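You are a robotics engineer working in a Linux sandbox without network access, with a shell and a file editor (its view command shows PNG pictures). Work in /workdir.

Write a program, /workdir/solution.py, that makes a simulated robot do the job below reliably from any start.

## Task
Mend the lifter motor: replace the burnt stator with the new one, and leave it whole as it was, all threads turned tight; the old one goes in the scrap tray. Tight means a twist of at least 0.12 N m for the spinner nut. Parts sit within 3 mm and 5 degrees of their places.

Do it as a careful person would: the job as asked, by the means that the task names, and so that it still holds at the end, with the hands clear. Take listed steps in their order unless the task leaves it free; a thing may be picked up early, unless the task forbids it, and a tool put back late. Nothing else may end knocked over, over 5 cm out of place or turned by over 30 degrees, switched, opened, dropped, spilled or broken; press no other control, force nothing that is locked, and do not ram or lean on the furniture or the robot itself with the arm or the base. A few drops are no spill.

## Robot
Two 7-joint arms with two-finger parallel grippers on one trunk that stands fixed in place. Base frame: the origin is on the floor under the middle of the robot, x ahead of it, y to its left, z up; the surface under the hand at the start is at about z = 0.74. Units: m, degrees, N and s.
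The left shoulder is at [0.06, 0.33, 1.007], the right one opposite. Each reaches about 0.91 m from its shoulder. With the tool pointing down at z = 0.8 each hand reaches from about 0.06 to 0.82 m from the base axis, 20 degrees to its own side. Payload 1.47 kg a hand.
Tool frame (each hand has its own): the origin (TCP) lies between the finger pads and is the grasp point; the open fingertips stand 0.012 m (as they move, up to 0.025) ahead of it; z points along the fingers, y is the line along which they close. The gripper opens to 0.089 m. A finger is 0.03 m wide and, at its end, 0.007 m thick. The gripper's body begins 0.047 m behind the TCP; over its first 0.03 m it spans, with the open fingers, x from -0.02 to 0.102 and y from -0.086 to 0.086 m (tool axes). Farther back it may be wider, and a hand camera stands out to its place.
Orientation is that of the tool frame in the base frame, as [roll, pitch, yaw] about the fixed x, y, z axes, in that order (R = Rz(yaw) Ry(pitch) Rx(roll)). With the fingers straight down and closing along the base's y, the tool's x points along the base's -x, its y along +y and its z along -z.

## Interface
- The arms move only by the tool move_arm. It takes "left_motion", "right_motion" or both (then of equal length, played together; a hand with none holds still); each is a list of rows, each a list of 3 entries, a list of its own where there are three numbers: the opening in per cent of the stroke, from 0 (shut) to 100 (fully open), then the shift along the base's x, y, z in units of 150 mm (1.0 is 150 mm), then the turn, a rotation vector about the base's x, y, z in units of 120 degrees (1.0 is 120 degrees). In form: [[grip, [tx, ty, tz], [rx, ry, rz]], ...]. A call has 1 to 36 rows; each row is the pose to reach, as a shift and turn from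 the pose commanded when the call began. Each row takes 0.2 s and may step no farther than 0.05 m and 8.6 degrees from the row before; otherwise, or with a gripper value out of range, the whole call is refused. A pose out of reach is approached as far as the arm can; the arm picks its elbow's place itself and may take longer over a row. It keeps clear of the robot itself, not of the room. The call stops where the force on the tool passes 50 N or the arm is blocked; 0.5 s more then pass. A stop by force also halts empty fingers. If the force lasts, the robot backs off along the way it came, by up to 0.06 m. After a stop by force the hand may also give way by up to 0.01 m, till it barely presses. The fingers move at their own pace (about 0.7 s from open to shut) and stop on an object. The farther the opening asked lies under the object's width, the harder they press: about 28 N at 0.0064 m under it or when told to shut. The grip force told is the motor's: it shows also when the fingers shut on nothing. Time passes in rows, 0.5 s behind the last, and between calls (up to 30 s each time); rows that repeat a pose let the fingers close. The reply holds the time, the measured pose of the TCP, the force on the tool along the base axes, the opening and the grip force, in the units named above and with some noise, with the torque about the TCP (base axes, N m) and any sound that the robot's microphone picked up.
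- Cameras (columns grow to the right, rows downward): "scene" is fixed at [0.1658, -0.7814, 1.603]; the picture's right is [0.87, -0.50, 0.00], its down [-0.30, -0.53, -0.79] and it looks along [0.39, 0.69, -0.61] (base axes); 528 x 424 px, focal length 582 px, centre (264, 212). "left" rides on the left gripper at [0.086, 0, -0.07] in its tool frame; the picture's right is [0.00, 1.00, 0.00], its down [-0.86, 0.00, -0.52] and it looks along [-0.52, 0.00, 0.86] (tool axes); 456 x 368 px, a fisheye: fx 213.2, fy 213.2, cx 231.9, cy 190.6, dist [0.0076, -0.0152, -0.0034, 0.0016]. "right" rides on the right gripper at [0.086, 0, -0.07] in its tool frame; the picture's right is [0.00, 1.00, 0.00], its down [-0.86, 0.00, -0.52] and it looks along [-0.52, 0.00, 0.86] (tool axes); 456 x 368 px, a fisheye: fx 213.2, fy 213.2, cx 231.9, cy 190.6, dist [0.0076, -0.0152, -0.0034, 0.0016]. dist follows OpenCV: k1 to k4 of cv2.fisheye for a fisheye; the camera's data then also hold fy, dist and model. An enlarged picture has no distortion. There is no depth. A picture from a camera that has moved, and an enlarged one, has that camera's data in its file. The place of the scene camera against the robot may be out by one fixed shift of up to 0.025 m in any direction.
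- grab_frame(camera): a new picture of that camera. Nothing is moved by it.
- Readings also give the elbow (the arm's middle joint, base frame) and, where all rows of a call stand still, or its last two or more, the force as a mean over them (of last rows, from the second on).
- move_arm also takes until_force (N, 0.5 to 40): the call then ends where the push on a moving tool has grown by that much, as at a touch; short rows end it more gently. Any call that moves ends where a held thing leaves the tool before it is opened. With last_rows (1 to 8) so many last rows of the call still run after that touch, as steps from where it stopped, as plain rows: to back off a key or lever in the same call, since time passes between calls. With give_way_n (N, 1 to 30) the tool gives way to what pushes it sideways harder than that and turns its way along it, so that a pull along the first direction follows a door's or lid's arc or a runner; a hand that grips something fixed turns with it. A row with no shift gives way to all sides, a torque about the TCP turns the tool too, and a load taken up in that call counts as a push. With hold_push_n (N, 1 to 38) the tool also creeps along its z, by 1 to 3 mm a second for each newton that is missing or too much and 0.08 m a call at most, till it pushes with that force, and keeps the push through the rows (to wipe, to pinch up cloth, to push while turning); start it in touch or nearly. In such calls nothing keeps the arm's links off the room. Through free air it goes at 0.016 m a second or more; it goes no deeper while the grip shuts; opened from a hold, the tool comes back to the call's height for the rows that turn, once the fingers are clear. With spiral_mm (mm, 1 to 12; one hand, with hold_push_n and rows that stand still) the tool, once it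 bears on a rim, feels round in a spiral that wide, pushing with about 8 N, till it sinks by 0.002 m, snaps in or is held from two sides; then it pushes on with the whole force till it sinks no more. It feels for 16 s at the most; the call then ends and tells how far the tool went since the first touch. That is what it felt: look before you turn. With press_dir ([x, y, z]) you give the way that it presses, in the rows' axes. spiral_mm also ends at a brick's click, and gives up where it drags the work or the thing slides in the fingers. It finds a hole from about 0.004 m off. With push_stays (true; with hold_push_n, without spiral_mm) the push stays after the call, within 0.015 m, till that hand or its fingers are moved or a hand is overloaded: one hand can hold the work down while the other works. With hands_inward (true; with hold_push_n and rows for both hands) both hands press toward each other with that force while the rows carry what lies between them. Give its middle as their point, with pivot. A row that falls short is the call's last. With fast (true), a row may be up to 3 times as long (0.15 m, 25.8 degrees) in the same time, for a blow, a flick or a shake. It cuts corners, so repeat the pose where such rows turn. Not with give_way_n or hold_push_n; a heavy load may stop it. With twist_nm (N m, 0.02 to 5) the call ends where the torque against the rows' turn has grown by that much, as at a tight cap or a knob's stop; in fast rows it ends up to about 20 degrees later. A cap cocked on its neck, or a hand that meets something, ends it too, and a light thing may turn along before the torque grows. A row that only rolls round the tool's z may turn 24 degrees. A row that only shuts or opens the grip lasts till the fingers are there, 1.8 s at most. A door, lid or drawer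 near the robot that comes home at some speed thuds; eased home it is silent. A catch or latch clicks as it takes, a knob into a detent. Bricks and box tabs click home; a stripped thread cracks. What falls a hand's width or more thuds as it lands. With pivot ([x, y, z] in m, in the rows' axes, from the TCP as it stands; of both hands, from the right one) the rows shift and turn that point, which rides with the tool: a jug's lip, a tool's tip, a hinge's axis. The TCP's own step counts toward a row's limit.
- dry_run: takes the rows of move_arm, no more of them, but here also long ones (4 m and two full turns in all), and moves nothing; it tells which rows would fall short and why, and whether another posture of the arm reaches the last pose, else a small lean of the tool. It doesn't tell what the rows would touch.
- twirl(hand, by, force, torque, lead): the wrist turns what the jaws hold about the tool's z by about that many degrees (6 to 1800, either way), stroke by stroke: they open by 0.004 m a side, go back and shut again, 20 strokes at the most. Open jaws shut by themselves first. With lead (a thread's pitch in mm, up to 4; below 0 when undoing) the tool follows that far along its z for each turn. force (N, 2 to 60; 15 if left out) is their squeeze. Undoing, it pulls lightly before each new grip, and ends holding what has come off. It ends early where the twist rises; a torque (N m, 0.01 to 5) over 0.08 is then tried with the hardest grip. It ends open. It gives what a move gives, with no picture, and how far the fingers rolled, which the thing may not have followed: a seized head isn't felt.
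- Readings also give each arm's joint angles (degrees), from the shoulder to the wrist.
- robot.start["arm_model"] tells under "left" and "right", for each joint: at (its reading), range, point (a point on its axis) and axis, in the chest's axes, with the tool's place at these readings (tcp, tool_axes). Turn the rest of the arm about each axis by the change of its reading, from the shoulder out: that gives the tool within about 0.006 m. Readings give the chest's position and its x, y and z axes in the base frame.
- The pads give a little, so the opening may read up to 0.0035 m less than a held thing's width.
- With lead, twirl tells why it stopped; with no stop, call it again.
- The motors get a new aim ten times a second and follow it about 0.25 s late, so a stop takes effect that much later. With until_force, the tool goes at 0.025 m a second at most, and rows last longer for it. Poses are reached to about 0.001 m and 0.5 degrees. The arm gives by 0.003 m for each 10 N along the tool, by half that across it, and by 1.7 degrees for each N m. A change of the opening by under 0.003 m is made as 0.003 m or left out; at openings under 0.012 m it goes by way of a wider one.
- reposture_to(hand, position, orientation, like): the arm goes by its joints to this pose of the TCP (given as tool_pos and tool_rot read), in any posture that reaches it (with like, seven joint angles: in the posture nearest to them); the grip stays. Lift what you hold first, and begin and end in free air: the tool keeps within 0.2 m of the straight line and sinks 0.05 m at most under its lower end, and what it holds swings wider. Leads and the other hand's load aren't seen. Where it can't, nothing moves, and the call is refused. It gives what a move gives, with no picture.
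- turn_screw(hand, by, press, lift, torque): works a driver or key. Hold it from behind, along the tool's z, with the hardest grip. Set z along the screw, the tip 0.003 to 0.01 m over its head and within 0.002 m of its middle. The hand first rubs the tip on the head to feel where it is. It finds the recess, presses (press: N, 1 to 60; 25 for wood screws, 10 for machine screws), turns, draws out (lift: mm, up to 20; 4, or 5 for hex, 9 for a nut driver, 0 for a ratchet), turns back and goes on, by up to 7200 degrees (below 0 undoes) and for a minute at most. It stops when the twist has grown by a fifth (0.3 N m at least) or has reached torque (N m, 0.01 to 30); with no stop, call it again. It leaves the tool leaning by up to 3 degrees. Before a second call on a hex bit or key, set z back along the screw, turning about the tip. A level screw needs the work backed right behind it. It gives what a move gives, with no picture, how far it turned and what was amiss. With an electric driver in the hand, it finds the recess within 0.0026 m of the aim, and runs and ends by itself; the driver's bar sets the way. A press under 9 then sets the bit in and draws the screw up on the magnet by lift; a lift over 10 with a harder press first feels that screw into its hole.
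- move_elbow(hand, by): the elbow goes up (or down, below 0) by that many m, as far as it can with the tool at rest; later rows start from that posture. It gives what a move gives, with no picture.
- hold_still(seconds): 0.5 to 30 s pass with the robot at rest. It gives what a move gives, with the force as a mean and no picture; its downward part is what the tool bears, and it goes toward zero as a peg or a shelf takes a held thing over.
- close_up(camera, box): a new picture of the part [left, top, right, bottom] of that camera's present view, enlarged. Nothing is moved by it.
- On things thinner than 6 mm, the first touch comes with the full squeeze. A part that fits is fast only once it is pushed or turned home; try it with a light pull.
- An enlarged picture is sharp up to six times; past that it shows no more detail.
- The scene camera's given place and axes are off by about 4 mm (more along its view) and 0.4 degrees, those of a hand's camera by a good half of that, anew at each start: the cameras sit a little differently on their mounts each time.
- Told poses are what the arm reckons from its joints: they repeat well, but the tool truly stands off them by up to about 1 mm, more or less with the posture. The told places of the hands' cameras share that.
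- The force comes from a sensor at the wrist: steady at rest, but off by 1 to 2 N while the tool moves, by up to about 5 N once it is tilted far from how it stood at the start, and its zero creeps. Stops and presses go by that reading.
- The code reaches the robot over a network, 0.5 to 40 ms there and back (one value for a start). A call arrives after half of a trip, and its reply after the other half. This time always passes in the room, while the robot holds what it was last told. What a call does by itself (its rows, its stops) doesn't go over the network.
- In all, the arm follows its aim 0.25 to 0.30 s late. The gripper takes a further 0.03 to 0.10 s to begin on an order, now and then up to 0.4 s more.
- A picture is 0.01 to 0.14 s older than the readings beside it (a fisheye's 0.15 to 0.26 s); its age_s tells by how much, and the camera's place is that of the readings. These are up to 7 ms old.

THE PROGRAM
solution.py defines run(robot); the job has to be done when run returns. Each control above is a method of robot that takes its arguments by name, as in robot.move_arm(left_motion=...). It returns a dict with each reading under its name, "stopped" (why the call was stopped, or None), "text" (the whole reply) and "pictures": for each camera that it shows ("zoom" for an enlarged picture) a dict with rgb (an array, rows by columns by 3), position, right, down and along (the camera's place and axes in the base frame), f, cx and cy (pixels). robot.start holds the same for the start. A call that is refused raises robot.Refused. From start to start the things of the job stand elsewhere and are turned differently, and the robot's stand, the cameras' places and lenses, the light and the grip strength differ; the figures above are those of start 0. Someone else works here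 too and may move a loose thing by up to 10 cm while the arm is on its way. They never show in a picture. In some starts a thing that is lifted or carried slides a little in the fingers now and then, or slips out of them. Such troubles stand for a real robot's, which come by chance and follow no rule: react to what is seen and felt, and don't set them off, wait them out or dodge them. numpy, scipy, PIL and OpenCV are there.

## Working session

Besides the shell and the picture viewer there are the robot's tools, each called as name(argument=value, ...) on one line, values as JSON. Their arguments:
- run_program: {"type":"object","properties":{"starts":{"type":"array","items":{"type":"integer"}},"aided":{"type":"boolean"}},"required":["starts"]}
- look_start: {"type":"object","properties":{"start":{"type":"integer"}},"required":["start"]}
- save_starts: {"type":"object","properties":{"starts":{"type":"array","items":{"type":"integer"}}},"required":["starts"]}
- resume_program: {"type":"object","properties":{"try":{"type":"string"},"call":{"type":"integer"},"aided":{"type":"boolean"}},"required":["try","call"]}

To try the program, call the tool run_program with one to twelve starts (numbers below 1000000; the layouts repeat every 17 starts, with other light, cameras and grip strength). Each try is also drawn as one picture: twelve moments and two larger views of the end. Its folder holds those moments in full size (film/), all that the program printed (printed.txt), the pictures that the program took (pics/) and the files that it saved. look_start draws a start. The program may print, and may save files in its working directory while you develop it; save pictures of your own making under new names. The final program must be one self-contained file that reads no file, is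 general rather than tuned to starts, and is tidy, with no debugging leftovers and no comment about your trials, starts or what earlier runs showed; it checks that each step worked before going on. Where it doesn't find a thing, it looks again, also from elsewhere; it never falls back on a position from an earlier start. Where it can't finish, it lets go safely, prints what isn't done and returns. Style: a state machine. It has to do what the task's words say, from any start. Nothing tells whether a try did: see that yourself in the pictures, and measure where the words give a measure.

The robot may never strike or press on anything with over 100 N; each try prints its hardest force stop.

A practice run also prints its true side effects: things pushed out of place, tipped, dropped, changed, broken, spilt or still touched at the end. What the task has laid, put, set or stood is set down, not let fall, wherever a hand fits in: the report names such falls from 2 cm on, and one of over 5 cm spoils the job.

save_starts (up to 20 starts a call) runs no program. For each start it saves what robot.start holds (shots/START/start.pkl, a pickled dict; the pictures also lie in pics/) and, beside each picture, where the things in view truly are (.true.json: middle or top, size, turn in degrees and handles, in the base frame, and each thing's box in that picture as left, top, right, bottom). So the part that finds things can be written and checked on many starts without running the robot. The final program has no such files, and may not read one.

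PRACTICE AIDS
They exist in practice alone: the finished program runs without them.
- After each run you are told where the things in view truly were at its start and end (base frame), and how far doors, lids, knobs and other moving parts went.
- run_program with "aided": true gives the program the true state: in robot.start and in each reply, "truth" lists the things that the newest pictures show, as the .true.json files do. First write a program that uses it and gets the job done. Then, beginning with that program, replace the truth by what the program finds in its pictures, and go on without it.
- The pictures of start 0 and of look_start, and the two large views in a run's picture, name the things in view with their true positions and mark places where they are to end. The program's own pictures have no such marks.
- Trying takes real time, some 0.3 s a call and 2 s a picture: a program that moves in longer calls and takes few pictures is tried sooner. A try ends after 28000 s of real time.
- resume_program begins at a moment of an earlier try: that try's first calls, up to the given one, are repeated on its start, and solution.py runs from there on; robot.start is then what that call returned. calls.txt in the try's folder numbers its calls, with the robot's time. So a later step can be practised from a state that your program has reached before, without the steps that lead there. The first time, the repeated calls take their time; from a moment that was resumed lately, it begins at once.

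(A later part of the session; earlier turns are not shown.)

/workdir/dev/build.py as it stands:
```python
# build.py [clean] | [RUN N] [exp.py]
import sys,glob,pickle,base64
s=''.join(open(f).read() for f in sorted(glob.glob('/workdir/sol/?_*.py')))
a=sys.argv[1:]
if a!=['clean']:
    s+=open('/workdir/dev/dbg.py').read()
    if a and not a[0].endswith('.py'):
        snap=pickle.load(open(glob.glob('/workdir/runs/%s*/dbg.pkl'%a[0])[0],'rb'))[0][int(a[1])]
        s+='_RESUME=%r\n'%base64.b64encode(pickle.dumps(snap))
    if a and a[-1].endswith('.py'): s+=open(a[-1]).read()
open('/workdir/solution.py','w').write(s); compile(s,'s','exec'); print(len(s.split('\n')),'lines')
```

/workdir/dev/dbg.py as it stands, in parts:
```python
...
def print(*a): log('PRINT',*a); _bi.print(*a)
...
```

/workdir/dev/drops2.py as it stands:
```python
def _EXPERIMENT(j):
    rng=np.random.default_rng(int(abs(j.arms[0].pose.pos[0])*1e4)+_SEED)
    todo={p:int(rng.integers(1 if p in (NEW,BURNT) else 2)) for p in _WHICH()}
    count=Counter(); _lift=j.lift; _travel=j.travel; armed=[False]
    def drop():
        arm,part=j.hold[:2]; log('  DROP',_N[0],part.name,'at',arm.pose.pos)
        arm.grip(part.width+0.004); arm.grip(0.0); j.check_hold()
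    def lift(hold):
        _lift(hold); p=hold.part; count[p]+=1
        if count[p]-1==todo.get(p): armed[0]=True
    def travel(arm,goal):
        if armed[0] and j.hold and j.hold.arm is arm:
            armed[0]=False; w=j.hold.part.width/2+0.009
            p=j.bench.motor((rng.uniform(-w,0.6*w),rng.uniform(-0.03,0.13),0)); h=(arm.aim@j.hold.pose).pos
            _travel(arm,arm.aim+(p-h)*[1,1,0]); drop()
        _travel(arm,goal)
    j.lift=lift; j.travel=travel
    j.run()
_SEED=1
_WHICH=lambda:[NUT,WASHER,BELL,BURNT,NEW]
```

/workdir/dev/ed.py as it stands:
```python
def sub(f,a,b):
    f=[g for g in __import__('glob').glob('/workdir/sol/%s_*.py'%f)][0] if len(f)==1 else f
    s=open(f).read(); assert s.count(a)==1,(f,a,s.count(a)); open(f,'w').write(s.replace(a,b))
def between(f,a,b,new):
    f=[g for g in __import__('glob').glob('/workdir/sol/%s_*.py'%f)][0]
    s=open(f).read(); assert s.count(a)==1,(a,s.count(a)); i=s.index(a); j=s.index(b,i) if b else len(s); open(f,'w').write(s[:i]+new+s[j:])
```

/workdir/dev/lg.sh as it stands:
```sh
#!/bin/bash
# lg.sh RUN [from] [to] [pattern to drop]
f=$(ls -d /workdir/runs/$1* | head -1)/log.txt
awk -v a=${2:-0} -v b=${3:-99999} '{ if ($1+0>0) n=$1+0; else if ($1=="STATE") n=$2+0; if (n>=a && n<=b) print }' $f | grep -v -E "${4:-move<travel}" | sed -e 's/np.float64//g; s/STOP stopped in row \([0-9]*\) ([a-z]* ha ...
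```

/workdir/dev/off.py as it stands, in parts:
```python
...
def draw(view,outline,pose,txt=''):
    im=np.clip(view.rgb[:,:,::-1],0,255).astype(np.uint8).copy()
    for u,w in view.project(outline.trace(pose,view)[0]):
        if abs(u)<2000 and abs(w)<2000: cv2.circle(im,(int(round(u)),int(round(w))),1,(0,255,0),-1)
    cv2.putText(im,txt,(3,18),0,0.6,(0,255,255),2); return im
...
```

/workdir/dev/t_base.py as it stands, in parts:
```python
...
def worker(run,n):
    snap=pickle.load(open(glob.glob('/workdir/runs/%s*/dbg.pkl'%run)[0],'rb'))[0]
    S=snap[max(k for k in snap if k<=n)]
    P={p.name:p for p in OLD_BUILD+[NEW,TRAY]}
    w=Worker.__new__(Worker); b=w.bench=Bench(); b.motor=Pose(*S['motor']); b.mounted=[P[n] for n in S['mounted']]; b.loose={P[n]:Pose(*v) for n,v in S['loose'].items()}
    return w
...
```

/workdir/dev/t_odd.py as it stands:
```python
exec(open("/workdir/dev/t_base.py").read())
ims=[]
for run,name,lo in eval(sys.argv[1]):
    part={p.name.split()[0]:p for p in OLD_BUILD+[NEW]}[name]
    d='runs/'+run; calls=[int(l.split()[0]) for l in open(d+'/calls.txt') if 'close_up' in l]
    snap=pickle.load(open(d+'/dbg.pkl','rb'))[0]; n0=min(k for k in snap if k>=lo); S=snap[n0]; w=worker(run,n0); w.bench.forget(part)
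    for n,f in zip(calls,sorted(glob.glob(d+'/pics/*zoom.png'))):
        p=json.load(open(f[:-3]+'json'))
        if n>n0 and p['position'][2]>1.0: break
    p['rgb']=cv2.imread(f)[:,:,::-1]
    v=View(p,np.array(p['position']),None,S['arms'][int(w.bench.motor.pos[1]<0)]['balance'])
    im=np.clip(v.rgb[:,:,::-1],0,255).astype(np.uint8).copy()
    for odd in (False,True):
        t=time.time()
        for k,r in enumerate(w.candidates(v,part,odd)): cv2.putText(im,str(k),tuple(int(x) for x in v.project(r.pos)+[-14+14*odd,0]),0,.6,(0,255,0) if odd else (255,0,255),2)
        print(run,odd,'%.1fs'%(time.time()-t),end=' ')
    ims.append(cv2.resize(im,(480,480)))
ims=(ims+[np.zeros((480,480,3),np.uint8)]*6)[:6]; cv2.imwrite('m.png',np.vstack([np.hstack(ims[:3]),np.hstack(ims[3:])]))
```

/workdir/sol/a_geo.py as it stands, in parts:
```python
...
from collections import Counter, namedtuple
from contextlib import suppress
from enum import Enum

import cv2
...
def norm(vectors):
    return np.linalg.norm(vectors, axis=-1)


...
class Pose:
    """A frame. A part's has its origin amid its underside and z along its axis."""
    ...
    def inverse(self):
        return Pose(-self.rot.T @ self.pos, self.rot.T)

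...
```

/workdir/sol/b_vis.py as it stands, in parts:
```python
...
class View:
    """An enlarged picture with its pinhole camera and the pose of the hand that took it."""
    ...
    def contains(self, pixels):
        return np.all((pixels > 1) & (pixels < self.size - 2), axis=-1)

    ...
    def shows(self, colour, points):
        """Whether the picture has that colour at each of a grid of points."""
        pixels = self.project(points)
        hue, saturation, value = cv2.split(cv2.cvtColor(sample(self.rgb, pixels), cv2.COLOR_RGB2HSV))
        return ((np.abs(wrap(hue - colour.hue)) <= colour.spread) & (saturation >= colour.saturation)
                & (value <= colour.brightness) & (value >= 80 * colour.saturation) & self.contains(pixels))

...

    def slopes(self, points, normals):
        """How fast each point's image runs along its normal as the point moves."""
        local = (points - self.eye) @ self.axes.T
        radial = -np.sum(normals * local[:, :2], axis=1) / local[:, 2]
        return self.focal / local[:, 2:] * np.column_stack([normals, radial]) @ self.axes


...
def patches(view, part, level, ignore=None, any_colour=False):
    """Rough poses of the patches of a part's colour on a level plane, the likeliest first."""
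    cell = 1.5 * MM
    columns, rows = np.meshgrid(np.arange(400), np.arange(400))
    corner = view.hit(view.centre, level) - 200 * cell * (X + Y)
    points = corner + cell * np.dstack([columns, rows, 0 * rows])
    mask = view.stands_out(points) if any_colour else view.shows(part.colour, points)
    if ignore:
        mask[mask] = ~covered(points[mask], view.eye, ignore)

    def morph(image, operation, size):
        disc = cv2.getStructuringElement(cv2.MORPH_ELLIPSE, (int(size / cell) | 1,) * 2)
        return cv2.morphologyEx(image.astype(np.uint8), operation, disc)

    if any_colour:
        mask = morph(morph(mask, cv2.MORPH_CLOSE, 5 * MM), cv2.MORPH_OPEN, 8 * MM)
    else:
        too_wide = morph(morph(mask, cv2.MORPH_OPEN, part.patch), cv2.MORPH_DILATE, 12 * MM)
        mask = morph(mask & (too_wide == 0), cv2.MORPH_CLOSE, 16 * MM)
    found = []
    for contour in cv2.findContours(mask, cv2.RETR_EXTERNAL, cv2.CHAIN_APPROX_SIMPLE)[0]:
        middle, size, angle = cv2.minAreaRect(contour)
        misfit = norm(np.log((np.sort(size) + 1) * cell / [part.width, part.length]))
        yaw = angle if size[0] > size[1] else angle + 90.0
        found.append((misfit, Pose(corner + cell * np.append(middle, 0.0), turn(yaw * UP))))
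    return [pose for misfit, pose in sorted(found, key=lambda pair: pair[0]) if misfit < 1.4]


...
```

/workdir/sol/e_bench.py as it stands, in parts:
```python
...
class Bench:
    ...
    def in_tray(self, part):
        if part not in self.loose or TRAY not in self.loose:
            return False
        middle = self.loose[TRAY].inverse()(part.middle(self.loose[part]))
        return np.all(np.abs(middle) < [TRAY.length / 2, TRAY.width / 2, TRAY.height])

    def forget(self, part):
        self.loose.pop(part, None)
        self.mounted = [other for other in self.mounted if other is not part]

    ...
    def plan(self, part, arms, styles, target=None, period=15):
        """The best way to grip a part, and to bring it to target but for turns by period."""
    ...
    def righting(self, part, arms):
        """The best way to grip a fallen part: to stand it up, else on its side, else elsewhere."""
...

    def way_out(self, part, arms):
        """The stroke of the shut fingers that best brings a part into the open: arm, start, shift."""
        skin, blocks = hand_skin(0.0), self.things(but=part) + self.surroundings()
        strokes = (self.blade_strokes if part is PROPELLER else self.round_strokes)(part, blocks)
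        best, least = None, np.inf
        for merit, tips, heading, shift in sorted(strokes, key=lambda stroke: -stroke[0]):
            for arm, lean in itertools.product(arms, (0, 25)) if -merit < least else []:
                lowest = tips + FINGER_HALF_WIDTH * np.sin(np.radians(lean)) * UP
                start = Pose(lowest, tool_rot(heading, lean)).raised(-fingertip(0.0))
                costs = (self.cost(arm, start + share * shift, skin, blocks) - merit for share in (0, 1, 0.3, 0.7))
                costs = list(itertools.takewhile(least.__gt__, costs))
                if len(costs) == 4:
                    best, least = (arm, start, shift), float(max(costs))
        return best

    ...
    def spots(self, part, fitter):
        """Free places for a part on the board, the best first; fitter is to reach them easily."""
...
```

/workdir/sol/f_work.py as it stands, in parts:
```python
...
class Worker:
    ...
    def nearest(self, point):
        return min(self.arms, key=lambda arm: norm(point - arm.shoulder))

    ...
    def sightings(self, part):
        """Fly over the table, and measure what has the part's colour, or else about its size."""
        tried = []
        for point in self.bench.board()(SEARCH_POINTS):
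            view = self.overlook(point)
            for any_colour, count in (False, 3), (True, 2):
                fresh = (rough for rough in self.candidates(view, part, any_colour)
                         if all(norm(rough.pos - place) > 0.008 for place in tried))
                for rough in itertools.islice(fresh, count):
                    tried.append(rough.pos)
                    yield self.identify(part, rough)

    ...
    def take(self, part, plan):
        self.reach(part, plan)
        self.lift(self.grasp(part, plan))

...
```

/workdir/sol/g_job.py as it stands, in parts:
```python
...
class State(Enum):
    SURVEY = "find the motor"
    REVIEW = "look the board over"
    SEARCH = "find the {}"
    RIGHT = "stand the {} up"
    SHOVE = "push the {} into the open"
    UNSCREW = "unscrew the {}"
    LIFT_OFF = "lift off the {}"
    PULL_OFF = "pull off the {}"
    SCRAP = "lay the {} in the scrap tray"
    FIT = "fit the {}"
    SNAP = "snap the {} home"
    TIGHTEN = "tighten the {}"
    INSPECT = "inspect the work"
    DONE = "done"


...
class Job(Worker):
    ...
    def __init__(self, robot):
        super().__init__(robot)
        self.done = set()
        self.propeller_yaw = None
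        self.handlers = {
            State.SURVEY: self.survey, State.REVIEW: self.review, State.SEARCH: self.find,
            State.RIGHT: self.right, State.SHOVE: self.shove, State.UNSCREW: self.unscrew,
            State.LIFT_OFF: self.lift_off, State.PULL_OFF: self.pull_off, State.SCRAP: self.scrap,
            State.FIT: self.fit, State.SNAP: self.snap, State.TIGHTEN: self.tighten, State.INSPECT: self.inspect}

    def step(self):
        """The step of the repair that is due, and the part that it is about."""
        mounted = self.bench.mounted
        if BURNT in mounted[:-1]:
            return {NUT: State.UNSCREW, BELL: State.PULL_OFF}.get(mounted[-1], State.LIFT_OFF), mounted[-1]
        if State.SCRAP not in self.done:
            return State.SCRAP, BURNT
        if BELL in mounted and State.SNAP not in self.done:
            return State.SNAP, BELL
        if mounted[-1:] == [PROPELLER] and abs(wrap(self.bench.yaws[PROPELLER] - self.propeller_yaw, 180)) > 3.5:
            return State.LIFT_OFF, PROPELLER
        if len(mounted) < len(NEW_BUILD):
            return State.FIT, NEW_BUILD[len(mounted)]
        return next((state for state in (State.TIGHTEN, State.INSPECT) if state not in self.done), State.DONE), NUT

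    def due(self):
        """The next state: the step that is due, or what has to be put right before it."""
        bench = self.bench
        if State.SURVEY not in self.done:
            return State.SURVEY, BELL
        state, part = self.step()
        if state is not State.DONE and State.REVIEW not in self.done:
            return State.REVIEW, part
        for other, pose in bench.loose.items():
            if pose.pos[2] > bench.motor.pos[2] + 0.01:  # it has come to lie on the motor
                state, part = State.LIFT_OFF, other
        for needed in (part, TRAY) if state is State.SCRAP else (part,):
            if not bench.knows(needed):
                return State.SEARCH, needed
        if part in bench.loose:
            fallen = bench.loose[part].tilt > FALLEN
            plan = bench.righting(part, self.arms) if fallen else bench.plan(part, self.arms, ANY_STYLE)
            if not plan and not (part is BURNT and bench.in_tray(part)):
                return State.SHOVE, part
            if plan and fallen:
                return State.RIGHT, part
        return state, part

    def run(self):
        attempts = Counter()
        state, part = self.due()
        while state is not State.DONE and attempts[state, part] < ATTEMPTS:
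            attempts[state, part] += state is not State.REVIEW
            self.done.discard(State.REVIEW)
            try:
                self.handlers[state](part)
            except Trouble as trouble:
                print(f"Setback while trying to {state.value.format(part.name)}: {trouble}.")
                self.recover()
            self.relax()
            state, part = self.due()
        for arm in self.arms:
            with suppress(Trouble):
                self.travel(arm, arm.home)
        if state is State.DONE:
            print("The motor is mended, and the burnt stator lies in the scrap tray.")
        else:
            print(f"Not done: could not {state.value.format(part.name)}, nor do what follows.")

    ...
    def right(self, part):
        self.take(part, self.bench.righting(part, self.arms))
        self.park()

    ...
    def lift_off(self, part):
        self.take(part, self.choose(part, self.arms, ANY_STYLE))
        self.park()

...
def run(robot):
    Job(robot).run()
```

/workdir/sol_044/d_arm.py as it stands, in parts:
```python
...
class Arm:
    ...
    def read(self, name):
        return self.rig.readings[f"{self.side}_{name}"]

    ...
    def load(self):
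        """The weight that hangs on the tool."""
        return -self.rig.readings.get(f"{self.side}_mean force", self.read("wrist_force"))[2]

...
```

View /workdir/m.png

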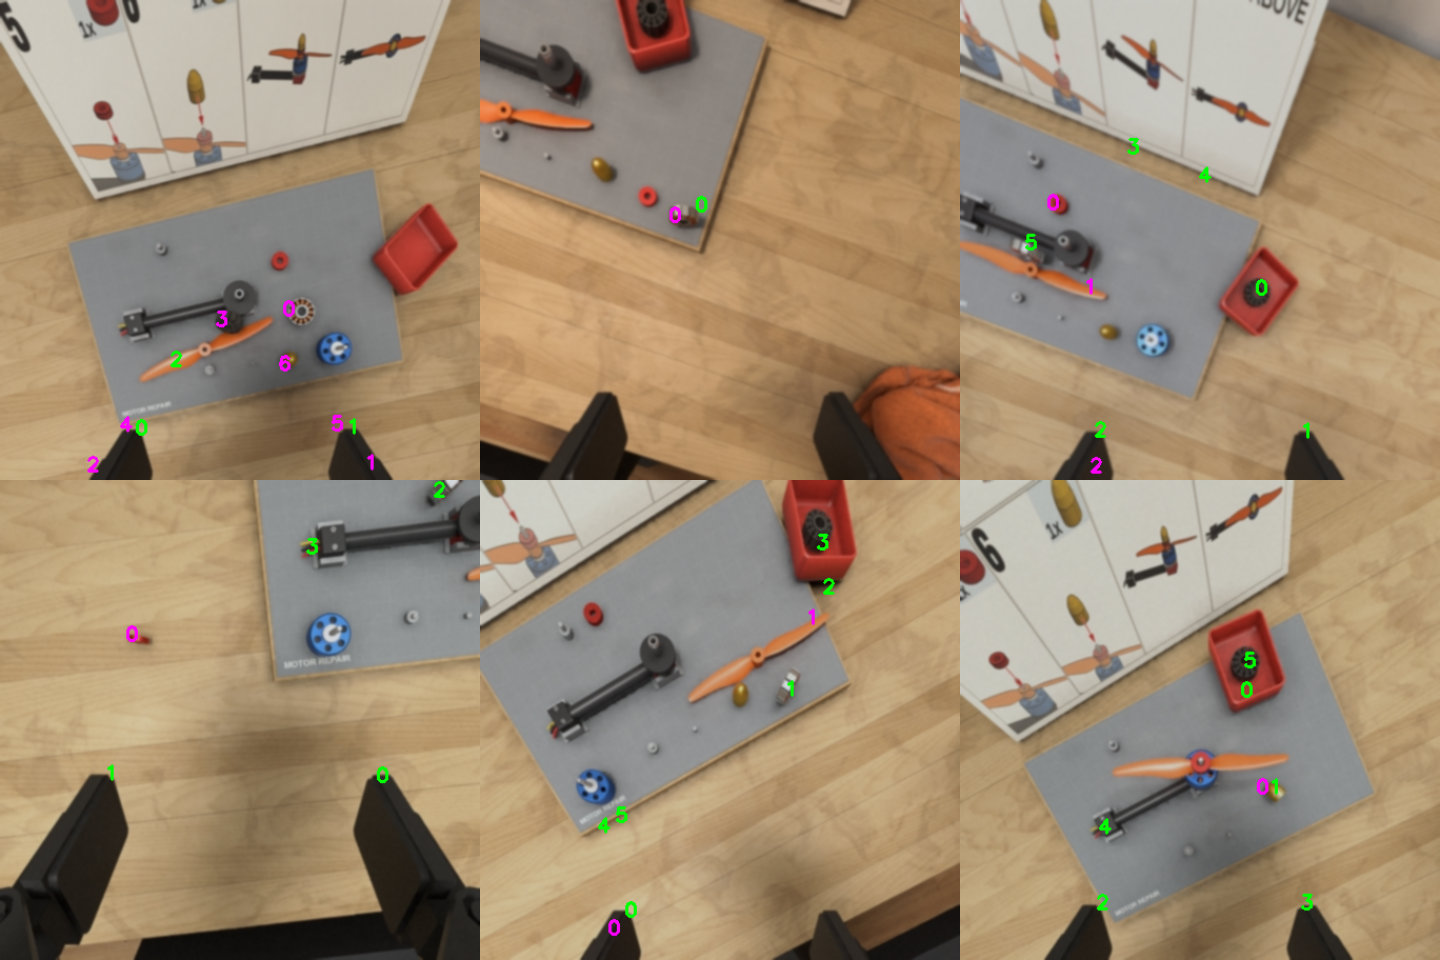

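```bash
cd /workdir && python - <<'EOF'
exec(open('dev/ed.py').read())
sub('b',' & (value >= 80 * colour.saturation) & self.contains(pixels))',' & self.contains(pixels))')
sub('b','''    def slopes(self, points, normals):''','''    def behind_fingers(self, points):
        """Whether the wide open fingers hide each point."""
        eye, rays = self.tool.inverse()(self.eye), (points - self.eye) @ self.tool.rot
        by_tips = eye + rays * (0.012 - eye[2]) / rays[..., 2:]
        return (by_tips[..., 0] < 0.018) & (np.abs(by_tips[..., 1]) > 0.042)

    def slopes(self, points, normals):''')
sub('b','''    if ignore:
        mask[mask]''','''    mask &= ~view.behind_fingers(points)
    if ignore:
        mask[mask]''')
sub('f','for any_colour, count in (False, 3), (True, 2):','for any_colour in False, True:')
sub('f','itertools.islice(fresh, count)','itertools.islice(fresh, 3)')
sub('e','''    def way_out(self, part, arms):''','''    def pick_up(self, part, arms):
        """The best way to grip a loose part as it lies."""
        fallen = self.loose[part].tilt > FALLEN
        return self.righting(part, arms) if fallen else self.plan(part, arms, ANY_STYLE)

    def blocker(self, part, arms):
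        """A neighbour that can be taken away, and then leaves room to grip a part."""
        for other, pose in self.loose.items():
            if other in (part, TRAY) or norm(pose.pos - self.loose[part].pos) > other.length / 2 + 0.07:
                continue
            without = copy(self)
            without.forget(other)
            if without.pick_up(part, arms) and self.pick_up(other, arms):
                return other
        return None

    def way_out(self, part, arms):''')
sub('e','''        self.loose.pop(part, None)
        self.mounted =''','''        self.loose = {other: pose for other, pose in self.loose.items() if other is not part}
        self.mounted =''')
sub('a','from contextlib import suppress\n','from contextlib import suppress\nfrom copy import copy\n')
between('g','''        if part in bench.loose:
            fallen''','''    def run(self):''','''        if part in bench.loose and not (part is BURNT and bench.in_tray(part)) and not bench.pick_up(part, self.arms):
            blocker = bench.blocker(part, self.arms)
            if blocker is None:
                return State.SHOVE, part
            state, part = State.MOVE, blocker
        if part in bench.loose and bench.loose[part].tilt > FALLEN and bench.pick_up(part, self.arms):
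            return State.RIGHT, part
        return state, part

''')
EOF
grep -n "State.RIGHT\|State.LIFT_OFF\|lift_off\|def right" -n sol/g_job.py
```

```text
39:            State.RIGHT: self.right, State.SHOVE: self.shove, State.UNSCREW: self.unscrew,
40:            State.LIFT_OFF: self.lift_off, State.PULL_OFF: self.pull_off, State.SCRAP: self.scrap,
47:            return {NUT: State.UNSCREW, BELL: State.PULL_OFF}.get(mounted[-1], State.LIFT_OFF), mounted[-1]
53:            return State.LIFT_OFF, PROPELLER
68:                state, part = State.LIFT_OFF, other
78:            return State.RIGHT, part
147:    def right(self, part):
186:    def lift_off(self, part):
223:            return self.lift_off(stator)
244:            return self.lift_off(part)
```

```bash
cd /workdir && python - <<'EOF'
exec(open('dev/ed.py').read())
between('g','''        if part in bench.loose and not (part is BURNT''','''    def run(self):''','''        if part in bench.loose:
            if bench.pick_up(part, self.arms):
                return State.RIGHT if bench.loose[part].tilt > FALLEN else state, part
            if not (part is BURNT and bench.in_tray(part)):
                blocker = bench.blocker(part, self.arms)
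                return (State.MOVE, blocker) if blocker else (State.SHOVE, part)
        return state, part

''')
sub('g','''    SHOVE = "push''','''    MOVE = "move the {} to a free place"
    SHOVE = "push''')
between('g','''        self.handlers = {''','''    def step(self):''','''        self.handlers = {
            State.SURVEY: self.survey, State.REVIEW: self.review, State.SEARCH: self.find,
            State.RIGHT: self.relocate, State.MOVE: self.relocate, State.SHOVE: self.shove,
            State.UNSCREW: self.unscrew, State.LIFT_OFF: self.lift_off, State.PULL_OFF: self.pull_off,
            State.SCRAP: self.scrap, State.FIT: self.fit, State.SNAP: self.snap,
            State.TIGHTEN: self.tighten, State.INSPECT: self.inspect}

''')
sub('g','''    def right(self, part):
        self.take(part, self.bench.righting(part, self.arms))''','''    def relocate(self, part):
        self.take(part, self.bench.pick_up(part, self.arms))''')
sub('g','state, part = State.LIFT_OFF, other','state, part = State.MOVE, other')
sub('g','return self.lift_off(stator)','return self.relocate(stator)')
sub('g','            return self.lift_off(part)','            return self.relocate(part)')
s=open('dev/t_odd.py').read().replace("v=View(p,np.array(p['position']),None,","ax=np.array([p['right'],p['down'],p['along']]).T; M=Pose(*S['arms'][0]['mount']); v=View(p,np.array(p['position']),Pose(p['position'],ax@np.array([[0,-.86,-.52],[1,0,0],[0,-.52,.86]]).T@np.array([[0,-.86,-.52],[1,0,0],[0,-.52,.86]]))@M.inverse(),")
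open('dev/t_odd.py','w').write(s)
EOF
cat > dev/t_spots.py <<'EOF'
exec(open("/workdir/dev/t_base.py").read())
for run in sorted(glob.glob('runs/038*')):
    run=run[5:]; L=open('runs/'+run+'/log.txt').read().split('\n')
    n=int([l for l in L if 'LIFT_OFF propeller' in l][0].split()[1]); w=worker(run,n); b=w.bench; w.arms=arms
    b.forget(PROPELLER); s=b.spots(PROPELLER,w.nearest(b.motor.pos))[0]; b.loose[PROPELLER]=s
    b.forget(BELL); t=b.spots(BELL,w.nearest(b.motor.pos))[0]
    print(run,b.motor.pos[:2].round(2),'prop',(s.pos-b.motor.pos)[:2].round(2),round(s.yaw),'bell',(t.pos-b.motor.pos)[:2].round(2),{p.name[:3]:tuple((v.pos-b.motor.pos)[:2].round(2).tolist()) for p,v in b.loose.items() if p is not PROPELLER})
EOF
python dev/t_spots.py; python dev/t_odd.py "[('045_start103','burnt',200),('045_start104','new',260),('045_start107','new',300),('044_start106','new',260),('044_start107','new',300),('045_start106','spinner',600)]" >/dev/null
```

```text
038_start300 [0.64 0.18] prop [ 0.04 -0.07] 90 bell [-0.08  0.13] {'new': (0.08, -0.02), 'scr': (0.04, -0.22), 'spi': (-0.06, -0.08), 'was': (-0.04, -0.14)}
038_start301 [0.64 0.13] prop [-0.   -0.11] 0 bell [0.07 0.03] {'new': (0.1, -0.05), 'scr': (0.0, -0.23), 'spi': (-0.07, -0.06), 'was': (-0.07, 0.12)}
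038_start302 [0.69 0.08] prop [-0.05  0.04] 90 bell [-0.09  0.17] {'new': (-0.01, -0.22), 'scr': (0.08, -0.09), 'spi': (-0.08, -0.07), 'was': (-0.09, -0.13)}
038_start303 [0.69 0.18] prop [ 0.01 -0.05] 0 bell [-0.08 -0.14] {'new': (0.09, 0.02), 'scr': (0.01, -0.17), 'spi': (-0.06, -0.08), 'was': (-0.07, 0.14)}
038_start304 [0.64 0.08] prop [0.05 0.05] 90 bell [-0.07  0.17] {'new': (-0.04, -0.09), 'scr': (-0.04, -0.2), 'spi': (-0.09, 0.12), 'was': (-0.09, -0.05)}
038_start305 [0.64 0.13] prop [0.05 0.05] 90 bell [-0.08  0.13] {'new': (0.0, -0.12), 'scr': (0.09, -0.19), 'spi': (-0.07, -0.06), 'was': (-0.07, -0.12)}
038_start306 [0.64 0.03] prop [0.05 0.05] 90 bell [-0.08  0.13] {'new': (-0.04, -0.21), 'scr': (0.07, -0.12), 'spi': (-0.07, -0.05), 'was': (-0.09, -0.11)}
038_start307 [0.74 0.18] prop [-0.01  0.19] 0 bell [-0.08 -0.13] {'new': (-0.03, -0.08), 'scr': (0.01, -0.23), 'spi': (-0.09, -0.05), 'was': (-0.07, 0.13)}
038_start308 [0.69 0.08] prop [-0.05  0.04] 90 bell [-0.09  0.17] {'new': (0.0, -0.11), 'scr': (0.1, -0.08), 'spi': (-0.08, -0.07), 'was': (-0.09, -0.13)}
038_start309 [0.69 0.08] prop [-0.05  0.04] 90 bell [-0.09  0.17] {'new': (-0.01, -0.12), 'scr': (0.08, -0.2), 'spi': (-0.08, -0.07), 'was': (-0.08, -0.13)}
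038_start310 [0.64 0.03] prop [0.05 0.05] 90 bell [-0.02 -0.09] {'scr': (0.1, -0.11), 'spi': (-0.07, -0.05), 'was': (-0.09, -0.11), 'new': (0.08, -0.22)}
038_start311 [0.69 0.08] prop [-0.05  0.09] 90 bell [-0.1   0.11] {'new': (0.09, -0.01), 'scr': (0.04, -0.24), 'spi': (-0.07, -0.06), 'was': (-0.08, -0.13)}
```

```bash
cd /workdir && python dev/build.py dev/drops2.py
```

```text
1950 lines
```

run_program(starts=[103,104,105,106,107], aided=true)

```text
start 103: the program ran to its end; ended at 1359 s after 664 calls; force stops 0; side effects: none; picture: runs/046_start103/film.png
truly, at the start (base frame, m): new stator middle [0.708, 0.103, 0.761], turned 44.0 degrees; lifter propeller middle [0.74, 0.18, 0.808], turned -90.0 degrees; propeller washer middle [0.74, 0.18, 0.816], turned -90.0 degrees; motor bell middle [0.74, 0.18, 0.804], turned -90.0 degrees; spinner nut middle [0.74, 0.18, 0.832], turned -90.0 degrees; scrap tray top [0.751, -0.054, 0.754], turned -57.0 degrees; motor boom middle [0.74, 0.246, 0.774], turned -90.0 degrees
truly, at the end (base frame, m): new stator middle [0.741, 0.18, 0.785], turned -120.0 degrees; lifter propeller middle [0.741, 0.18, 0.808], turned -91.0 degrees; propeller washer middle [0.775, 0.123, 0.757], turned 28.0 degrees; motor bell middle [0.741, 0.18, 0.804], turned 90.0 degrees; spinner nut middle [0.651, 0.13, 0.766], turned -117.0 degrees; burnt stator middle [0.751, -0.056, 0.761], turned 167.0 degrees; scrap tray top [0.751, -0.055, 0.754], turned -57.0 degrees; orange crew t-shirt middle [0.498, -0.4, 0.77], its own corners (two of the hem, then the upper outer ends) [[0.421, -0.379, 0.742], [0.487, -0.429, 0.745], [0.486, -0.486, 0.741], [0.443, -0.311, 0.741]], the middle of its top edge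 [0.597, -0.425, 0.749], 18% lying open; motor boom middle [0.741, 0.246, 0.774], turned -90.0 degrees; motor repair board middle [0.74, 0.18, 0.755], turned -90.0 degrees
Setback while trying to lift off the washer: the washer slipped out of the fingers.
Setback while trying to lay the burnt stator in the scrap tray: the burnt stator slipped out of the fingers.
Setback while trying to fit the new stator: the new stator slipped out of the fingers.
Setback while trying to fit the bell: the bell slipped out of the fingers.
Setback while trying to stand the bell up: the left arm fell short of its goal.
Setback while trying to stand the bell up: the right arm fell short of its goal.
Setback while trying to stand the bell up: the left arm fell short of its goal.
Setback while trying to push the washer into the open: no hand has room to push it.
Setback while trying to push the washer into the open: no hand has room to push it.
Setback while trying to push the washer into the open: no hand has room to push it.
Setback while trying to push the washer into the open: no hand has room to push it.
Setback while trying to push the washer into the open: no hand has room to push it.
Setback while trying to push the washer into the open: no hand has room to push it.
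Setback while trying to push the washer into the open: no hand has room to push it.
Setback while trying to push the washer into the open: no hand has room to push it.
Not done: could not push the washer into the open, nor do what follows.

start 104: the program ran to its end; ended at 980 s after 473 calls; force stops 0; side effects: none; picture: runs/046_start104/film.png
truly, at the start (base frame, m): new stator middle [0.689, -0.028, 0.761], turned -99.0 degrees; lifter propeller middle [0.69, 0.08, 0.808], turned -90.0 degrees; propeller washer middle [0.69, 0.08, 0.816], turned -90.0 degrees; motor bell middle [0.69, 0.08, 0.804], turned -90.0 degrees; spinner nut middle [0.69, 0.08, 0.832], turned -90.0 degrees; scrap tray top [0.784, 0.0, 0.758], turned -147.0 degrees; motor boom middle [0.69, 0.145, 0.774], turned -90.0 degrees; motor repair board middle [0.69, 0.08, 0.755], turned -90.0 degrees; scrap tray middle [0.784, 0.0, 0.766], turned -147.0 degrees; orange crew t-shirt middle [0.448, -0.5, 0.77], its own corners (two of the hem, then the upper outer ends) [[0.371, -0.479, 0.742], [0.437, -0.529, 0.745], [0.436, -0.586, 0.741], [0.393, -0.411, 0.741]], the middle of its top edge [0.547, -0.525, 0.749], 18% lying open
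truly, at the end (base frame, m): new stator middle [0.691, 0.08, 0.785], turned 120.0 degrees; lifter propeller middle [0.691, 0.08, 0.808], turned -101.0 degrees; propeller washer middle [0.67, 0.197, 0.761], turned -81.0 degrees; motor bell middle [0.691, 0.08, 0.804], turned -150.0 degrees; spinner nut middle [0.61, 0.009, 0.766], turned -5.0 degrees; burnt stator middle [0.784, -0.001, 0.765], turned -177.0 degrees; scrap tray top [0.784, 0.0, 0.758], turned -147.0 degrees; orange crew t-shirt middle [0.448, -0.5, 0.77], its own corners (two of the hem, then the upper outer ends) [[0.371, -0.479, 0.742], [0.437, -0.529, 0.745], [0.436, -0.586, 0.741], [0.393, -0.411, 0.741]], the middle of its top edge [0.547, -0.525, 0.749], 18% lying open; motor boom middle [0.691, 0.146, 0.774], turned -90.0 degrees; motor repair board middle [0.69, 0.08, 0.755], turned -90.0 degrees; video plug middle [0.504, 0.708, 0.746], turned 90.0 degrees
Setback while trying to lay the burnt stator in the scrap tray: the burnt stator slipped out of the fingers.
Setback while trying to fit the new stator: the new stator slipped out of the fingers.
Setback while trying to fit the bell: the bell slipped out of the fingers.
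Setback while trying to fit the bell: the bell lies otherwise than it seemed.
Setback while trying to fit the washer: the washer slipped out of the fingers.
Setback while trying to push the washer into the open: no hand has room to push it.
Setback while trying to push the washer into the open: no hand has room to push it.
Setback while trying to push the washer into the open: no hand has room to push it.
Setback while trying to push the washer into the open: no hand has room to push it.
Setback while trying to push the washer into the open: no hand has room to push it.
Setback while trying to push the washer into the open: no hand has room to push it.
Setback while trying to push the washer into the open: no hand has room to push it.
Setback while trying to push the washer into the open: no hand has room to push it.
Not done: could not push the washer into the open, nor do what follows.

start 105: the program ran to its end; ended at 1679 s after 948 calls; force stops 0; side effects: none; picture: runs/046_start105/film.png
truly, at the start (base frame, m): new stator middle [0.682, -0.035, 0.761], turned -144.0 degrees; lifter propeller middle [0.69, 0.08, 0.808], turned -90.0 degrees; propeller washer middle [0.69, 0.08, 0.816], turned -90.0 degrees; motor bell middle [0.69, 0.08, 0.804], turned -90.0 degrees; spinner nut middle [0.69, 0.08, 0.832], turned -90.0 degrees; scrap tray top [0.773, -0.114, 0.758], turned 12.0 degrees; motor boom middle [0.69, 0.145, 0.774], turned -90.0 degrees; motor repair board middle [0.69, 0.08, 0.755], turned -90.0 degrees; scrap tray middle [0.773, -0.114, 0.766], turned 12.0 degrees
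truly, at the end (base frame, m): new stator middle [0.682, -0.035, 0.761], turned -144.0 degrees; lifter propeller middle [0.636, 0.12, 0.764], turned -99.0 degrees; propeller washer middle [0.611, -0.051, 0.757], turned -97.0 degrees; motor bell middle [0.599, 0.259, 0.777], turned -75.0 degrees; spinner nut middle [0.61, 0.009, 0.766], turned -42.0 degrees; burnt stator middle [0.663, 0.156, 0.761], turned -91.0 degrees; scrap tray top [0.773, -0.114, 0.758], turned 12.0 degrees; orange crew t-shirt middle [0.448, -0.5, 0.77], its own corners (two of the hem, then the upper outer ends) [[0.371, -0.479, 0.742], [0.437, -0.529, 0.745], [0.436, -0.586, 0.741], [0.393, -0.411, 0.741]], the middle of its top edge [0.547, -0.525, 0.749], 18% lying open; motor boom middle [0.69, 0.145, 0.774], turned -90.0 degrees; video plug middle [0.504, 0.708, 0.746], turned 90.0 degrees; motor repair board middle [0.69, 0.08, 0.755], turned -90.0 degrees
Setback while trying to lay the burnt stator in the scrap tray: the burnt stator slipped out of the fingers.
Setback while trying to lay the burnt stator in the scrap tray: the fingers did not get down beside the burnt stator.
Setback while trying to lay the burnt stator in the scrap tray: the fingers did not get down beside the burnt stator.
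Setback while trying to lay the burnt stator in the scrap tray: the fingers did not get down beside the burnt stator.
Setback while trying to lay the burnt stator in the scrap tray: the fingers did not get down beside the burnt stator.
Setback while trying to lay the burnt stator in the scrap tray: the fingers did not get down beside the burnt stator.
Setback while trying to lay the burnt stator in the scrap tray: the fingers did not get down beside the burnt stator.
Setback while trying to lay the burnt stator in the scrap tray: the fingers did not get down beside the burnt stator.
Not done: could not lay the burnt stator in the scrap tray, nor do what follows.

start 106: the program ran to its end; ended at 1234 s after 540 calls; force stops 0; side effects: none; picture: runs/046_start106/film.png
truly, at the start (base frame, m): new stator middle [0.72, -0.189, 0.756], turned 40.0 degrees; lifter propeller middle [0.64, 0.03, 0.808], turned -90.0 degrees; propeller washer middle [0.64, 0.03, 0.816], turned -90.0 degrees; motor bell middle [0.64, 0.03, 0.804], turned -90.0 degrees; spinner nut middle [0.64, 0.03, 0.832], turned -90.0 degrees; scrap tray top [0.735, -0.081, 0.758], turned -5.0 degrees; motor boom middle [0.64, 0.096, 0.774], turned -90.0 degrees; motor repair board middle [0.64, 0.03, 0.755], turned -90.0 degrees; scrap tray middle [0.735, -0.081, 0.766], turned -5.0 degrees
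truly, at the end (base frame, m): new stator middle [0.64, 0.031, 0.785], turned -59.0 degrees; lifter propeller middle [0.64, 0.031, 0.808], turned -108.0 degrees; propeller washer middle [0.641, 0.031, 0.816], turned 83.0 degrees; motor bell middle [0.64, 0.03, 0.804], turned -30.0 degrees; spinner nut middle [0.64, 0.03, 0.832], turned -97.0 degrees; burnt stator middle [0.735, -0.08, 0.765], turned -50.0 degrees; scrap tray top [0.735, -0.081, 0.758], turned -5.0 degrees; orange crew t-shirt middle [0.399, -0.55, 0.77], its own corners (two of the hem, then the upper outer ends) [[0.321, -0.529, 0.742], [0.387, -0.579, 0.745], [0.386, -0.636, 0.741], [0.343, -0.461, 0.741]], the middle of its top edge [0.497, -0.575, 0.749], 18% lying open; motor boom middle [0.64, 0.096, 0.774], turned -90.0 degrees; video plug middle [0.453, 0.658, 0.746], turned 90.0 degrees; motor repair board middle [0.641, 0.03, 0.755], turned -90.0 degrees; scrap tray middle [0.735, -0.081, 0.766], turned -5.0 degrees
Setback while trying to lift off the washer: the washer slipped out of the fingers.
Setback while trying to lay the burnt stator in the scrap tray: the burnt stator slipped out of the fingers.
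Setback while trying to fit the new stator: the new stator slipped out of the fingers.
Setback while trying to stand the new stator up: the new stator is no longer where it was.
Setback while trying to fit the new stator: the new stator lies otherwise than it seemed.
Setback while trying to fit the bell: the bell slipped out of the fingers.
Setback while trying to fit the bell: the bell is no longer where it was.
Setback while trying to fit the spinner nut: the spinner nut slipped out of the fingers.
The motor is mended, and the burnt stator lies in the scrap tray.

start 107: the program ran to its end; ended at 1482 s after 766 calls; force stops 0; side effects: none; picture: runs/046_start107/film.png
truly, at the start (base frame, m): new stator middle [0.776, 0.071, 0.761], turned 101.0 degrees; lifter propeller middle [0.69, 0.08, 0.808], turned -90.0 degrees; propeller washer middle [0.69, 0.08, 0.816], turned -90.0 degrees; motor bell middle [0.69, 0.08, 0.804], turned -90.0 degrees; spinner nut middle [0.69, 0.08, 0.832], turned -90.0 degrees; scrap tray top [0.727, -0.155, 0.753], turned -16.0 degrees; scrap tray middle [0.727, -0.157, 0.761], turned -16.0 degrees; motor repair board middle [0.69, 0.08, 0.755], turned -90.0 degrees; motor boom middle [0.69, 0.145, 0.774], turned -90.0 degrees; orange crew t-shirt middle [0.448, -0.5, 0.77], its own corners (two of the hem, then the upper outer ends) [[0.371, -0.479, 0.742], [0.437, -0.529, 0.745], [0.436, -0.586, 0.741], [0.393, -0.411, 0.741]], the middle of its top edge [0.547, -0.525, 0.749], 18% lying open
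truly, at the end (base frame, m): new stator middle [0.594, -0.051, 0.771], turned -64.0 degrees; lifter propeller middle [0.653, 0.03, 0.759], turned -86.0 degrees; propeller washer middle [0.76, 0.089, 0.757], turned 64.0 degrees; motor bell middle [0.601, 0.231, 0.777], turned -75.0 degrees; spinner nut middle [0.611, 0.011, 0.766], turned -76.0 degrees; burnt stator middle [0.728, -0.155, 0.76], turned -46.0 degrees; scrap tray top [0.727, -0.156, 0.753], turned -15.0 degrees; orange crew t-shirt middle [0.448, -0.5, 0.77], its own corners (two of the hem, then the upper outer ends) [[0.371, -0.479, 0.742], [0.437, -0.529, 0.745], [0.436, -0.586, 0.741], [0.393, -0.411, 0.741]], the middle of its top edge [0.547, -0.525, 0.749], 18% lying open; motor boom middle [0.691, 0.146, 0.774], turned -90.0 degrees; scrap tray middle [0.727, -0.157, 0.761], turned -15.0 degrees; motor repair board middle [0.69, 0.08, 0.755], turned -90.0 degrees; video plug middle [0.504, 0.708, 0.746], turned 90.0 degrees
Setback while trying to lift off the washer: the washer slipped out of the fingers.
Setback while trying to lay the burnt stator in the scrap tray: the right arm fell short of its goal.
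Setback while trying to fit the new stator: the new stator slipped out of the fingers.
Setback while trying to stand the new stator up: the new stator is no longer where it was.
Setback while trying to stand the new stator up: the new stator is no longer where it was.
Setback while trying to stand the new stator up: the new stator is no longer where it was.
Setback while trying to stand the new stator up: the new stator is no longer where it was.
Setback while trying to stand the new stator up: the new stator is no longer where it was.
Setback while trying to stand the new stator up: the new stator is no longer where it was.
Setback while trying to stand the new stator up: the new stator is no longer where it was.
Not done: could not stand the new stator up, nor do what follows.
```

```bash
cd /workdir && W=170 dev/lg.sh 046_start107 | grep -E "STATE|DROP|FOUND|RIGHTING" | sed -n '14,24p'; W=170 dev/lg.sh 046_start103 | grep -B12 -m1 "fell short" | cut -c1-170;  python - <<'EOF'
exec(open("/workdir/dev/t_base.py").read())
ims=[]
F=[f for f in load('046_start107') if f['name']=='new stator' and f['sup']>.3 and f['truth']['new stator']['tilt']>45 and norm(f['P'].pos-f['truth']['new stator']['centre'])<.02]
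print([(f['n'],round(f['sup'],2),f['truth']['new stator']['tilt']) for f in F])
ims=[cv2.resize(draw(f['view'],NEW.outline,f['P'],'%d %.2f'%(f['n'],f['sup'])),(400,400)) for f in F[2:10]]
cv2.imwrite('m.png',np.vstack([np.hstack(ims[:4]),np.hstack(ims[4:])]))
EOF
```

```text
STATE 228 FIT new stator t 542.6
 DROP 235 new stator at [0.6866 0.1292 0.843 ]
 FOUND new stator [0.6445 0.1277 0.7675] tilt 180 0.84*/0.84*/0.85/0.85 was None err [ 0.5 0.7 -1.5] tt 175
 RIGHTING new stator (1061, 'left', 'head', -48, 'lean', 50, 'to tilt', 100)
STATE 246 RIGHT new stator t 570.7
 RIGHTING new stator (1061, 'left', 'head', -48, 'lean', 50, 'to tilt', 100)
 RIGHTING new stator (46, 'right', 'head', 27, 'lean', -10, 'to tilt', 20)
STATE 261 RIGHT new stator t 610.4
 RIGHTING new stator (46, 'right', 'head', 27, 'lean', -10, 'to tilt', 20)
 FOUND new stator [ 0.5882 -0.0532 0.7708] tilt 90 0.68*/0.68*/0.68 was None err [ 0.5 0.9 -0.2] tt 90
 RIGHTING new stator (79, 'right', 'head', 26, 'lean', -20, 'to tilt', 10)
 337 FIT <genexpr> bell 0.77 [0.7969 0.0868 0.7783] tilt 118.6 yaw 84.9 moved [ 0.6 -0.3 0.4] err [ 0.9 0. -0.7] tt 123 yaw -166.0
 337 FIT <genexpr> bell 0.75 [0.7969 0.0868 0.7783] tilt 118.6 yaw 90.5 moved [ 0.2 -1. 0.4] err [ 0.9 0. -0.7] tt 123 yaw -166.0
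 337 FIT <genexpr> bell 0.76 [0.7969 0.0868 0.7783] tilt 118.6 yaw 116.2 moved [ 0.3 -1.8 -0.5] err [ 0.9 0. -0.7] tt 123 yaw -166.0
 337 FIT <genexpr> bell 0.79 [0.7956 0.0875 0.7794] tilt 123.2 yaw 96.0 moved [-0.5 -1.8 -0.9] err [ 0.4 0.3 -1.2] tt 123 yaw -166.0
 337 FIT <genexpr> bell 0.81 [0.7956 0.0875 0.7793] tilt 123.4 yaw 116.5 moved [ 0.5 -1.9 -2.3] err [ 0.5 0.3 -1.4] tt 123 yaw -166.0
 337 FIT <genexpr> bell 0.38 [0.7938 0.0885 0.7792] tilt 131.4 yaw 129.3 moved [-0.3 -0.4 -3. ] err [ 0.4 0.3 -4. ] tt 123 yaw -166.0
 337 FIT <genexpr> bell 0.81 [0.7956 0.0875 0.7793] tilt 123.5 yaw 119.3 moved [ 1.5 -0.2 -2.5] err [ 0.5 0.3 -1.4] tt 123 yaw -166.0
 337 FIT <genexpr> bell 0.77 [0.7956 0.0875 0.7792] tilt 123.4 yaw 76.2 moved [ 0.9 0.6 -1.3] err [ 0.5 0.3 -1.4] tt 123 yaw -166.0
 338 move<reach<take L 4 [0.781, 0.0949, 0.8415] [179.8, -49.9, -26.7] J7 54.8 E1.11 F [0.73, -0.3, -0.35] g 0.0515 
 339 feel<reach<take L 25 [0.7804, 0.095, 0.7886] [179.8, -49.9, -26.7] J7 61.0 E1.07 F [0.66, -0.48, -0.12] g 0.0515 {'uf': 4} 
 340 grip<grasp<take L 4 [0.7804, 0.095, 0.7885] [179.9, -49.9, -26.8] J7 61.0 E1.07 F [0.64, -0.44, -0.13] g 0.0418 
 341 move<lift<lift L 5 [0.7807, 0.0952, 0.8406] [179.9, -49.9, -26.7] J7 54.2 E1.10 F [0.47, -0.27, -0.72] g 0.0418 
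PRINT Setback while trying to stand the bell up: the left arm fell short of its goal.
[(245, np.float64(0.85), 175), (248, np.float64(0.76), 175), (264, np.float64(0.86), 90), (267, np.float64(0.84), 90), (284, np.float64(0.92), 90), (286, np.float64(0.87), 90), (298, np.float64(0.81), 90), (314, np.float64(0.58), 90), (322, np.float64(0.77), 90), (356, np.float64(0.82), 90), (359, np.float64(0.51), 90), (371, np.float64(0.76), 90), (397, np.float64(0.74), 90), (433, np.float64(0.87), 90), (436, np.float64(0.89), 90), (457, np.float64(0.81), 90), (467, np.float64(0.69), 90), (475, np.float64(0.75), 90), (510, np.float64(0.62), 90), (513, np.float64(0.53), 90), (529, np.float64(0.81), 90), (539, np.float64(0.77), 90), (551, np.float64(0.77), 90), (597, np.float64(0.87), 90), (600, np.float64(0.9), 90), (621, np.float64(0.79), 90), (631, np.float64(0.66), 90), (647, np.float64(0.74), 90), (681, np.float64(0.76), 90), (684, np.float64(0.48), 90), (704, np.float64(0.81), 90), (720, np.float64(0.76), 90), (732, np.float64(0.76), 90)]
```

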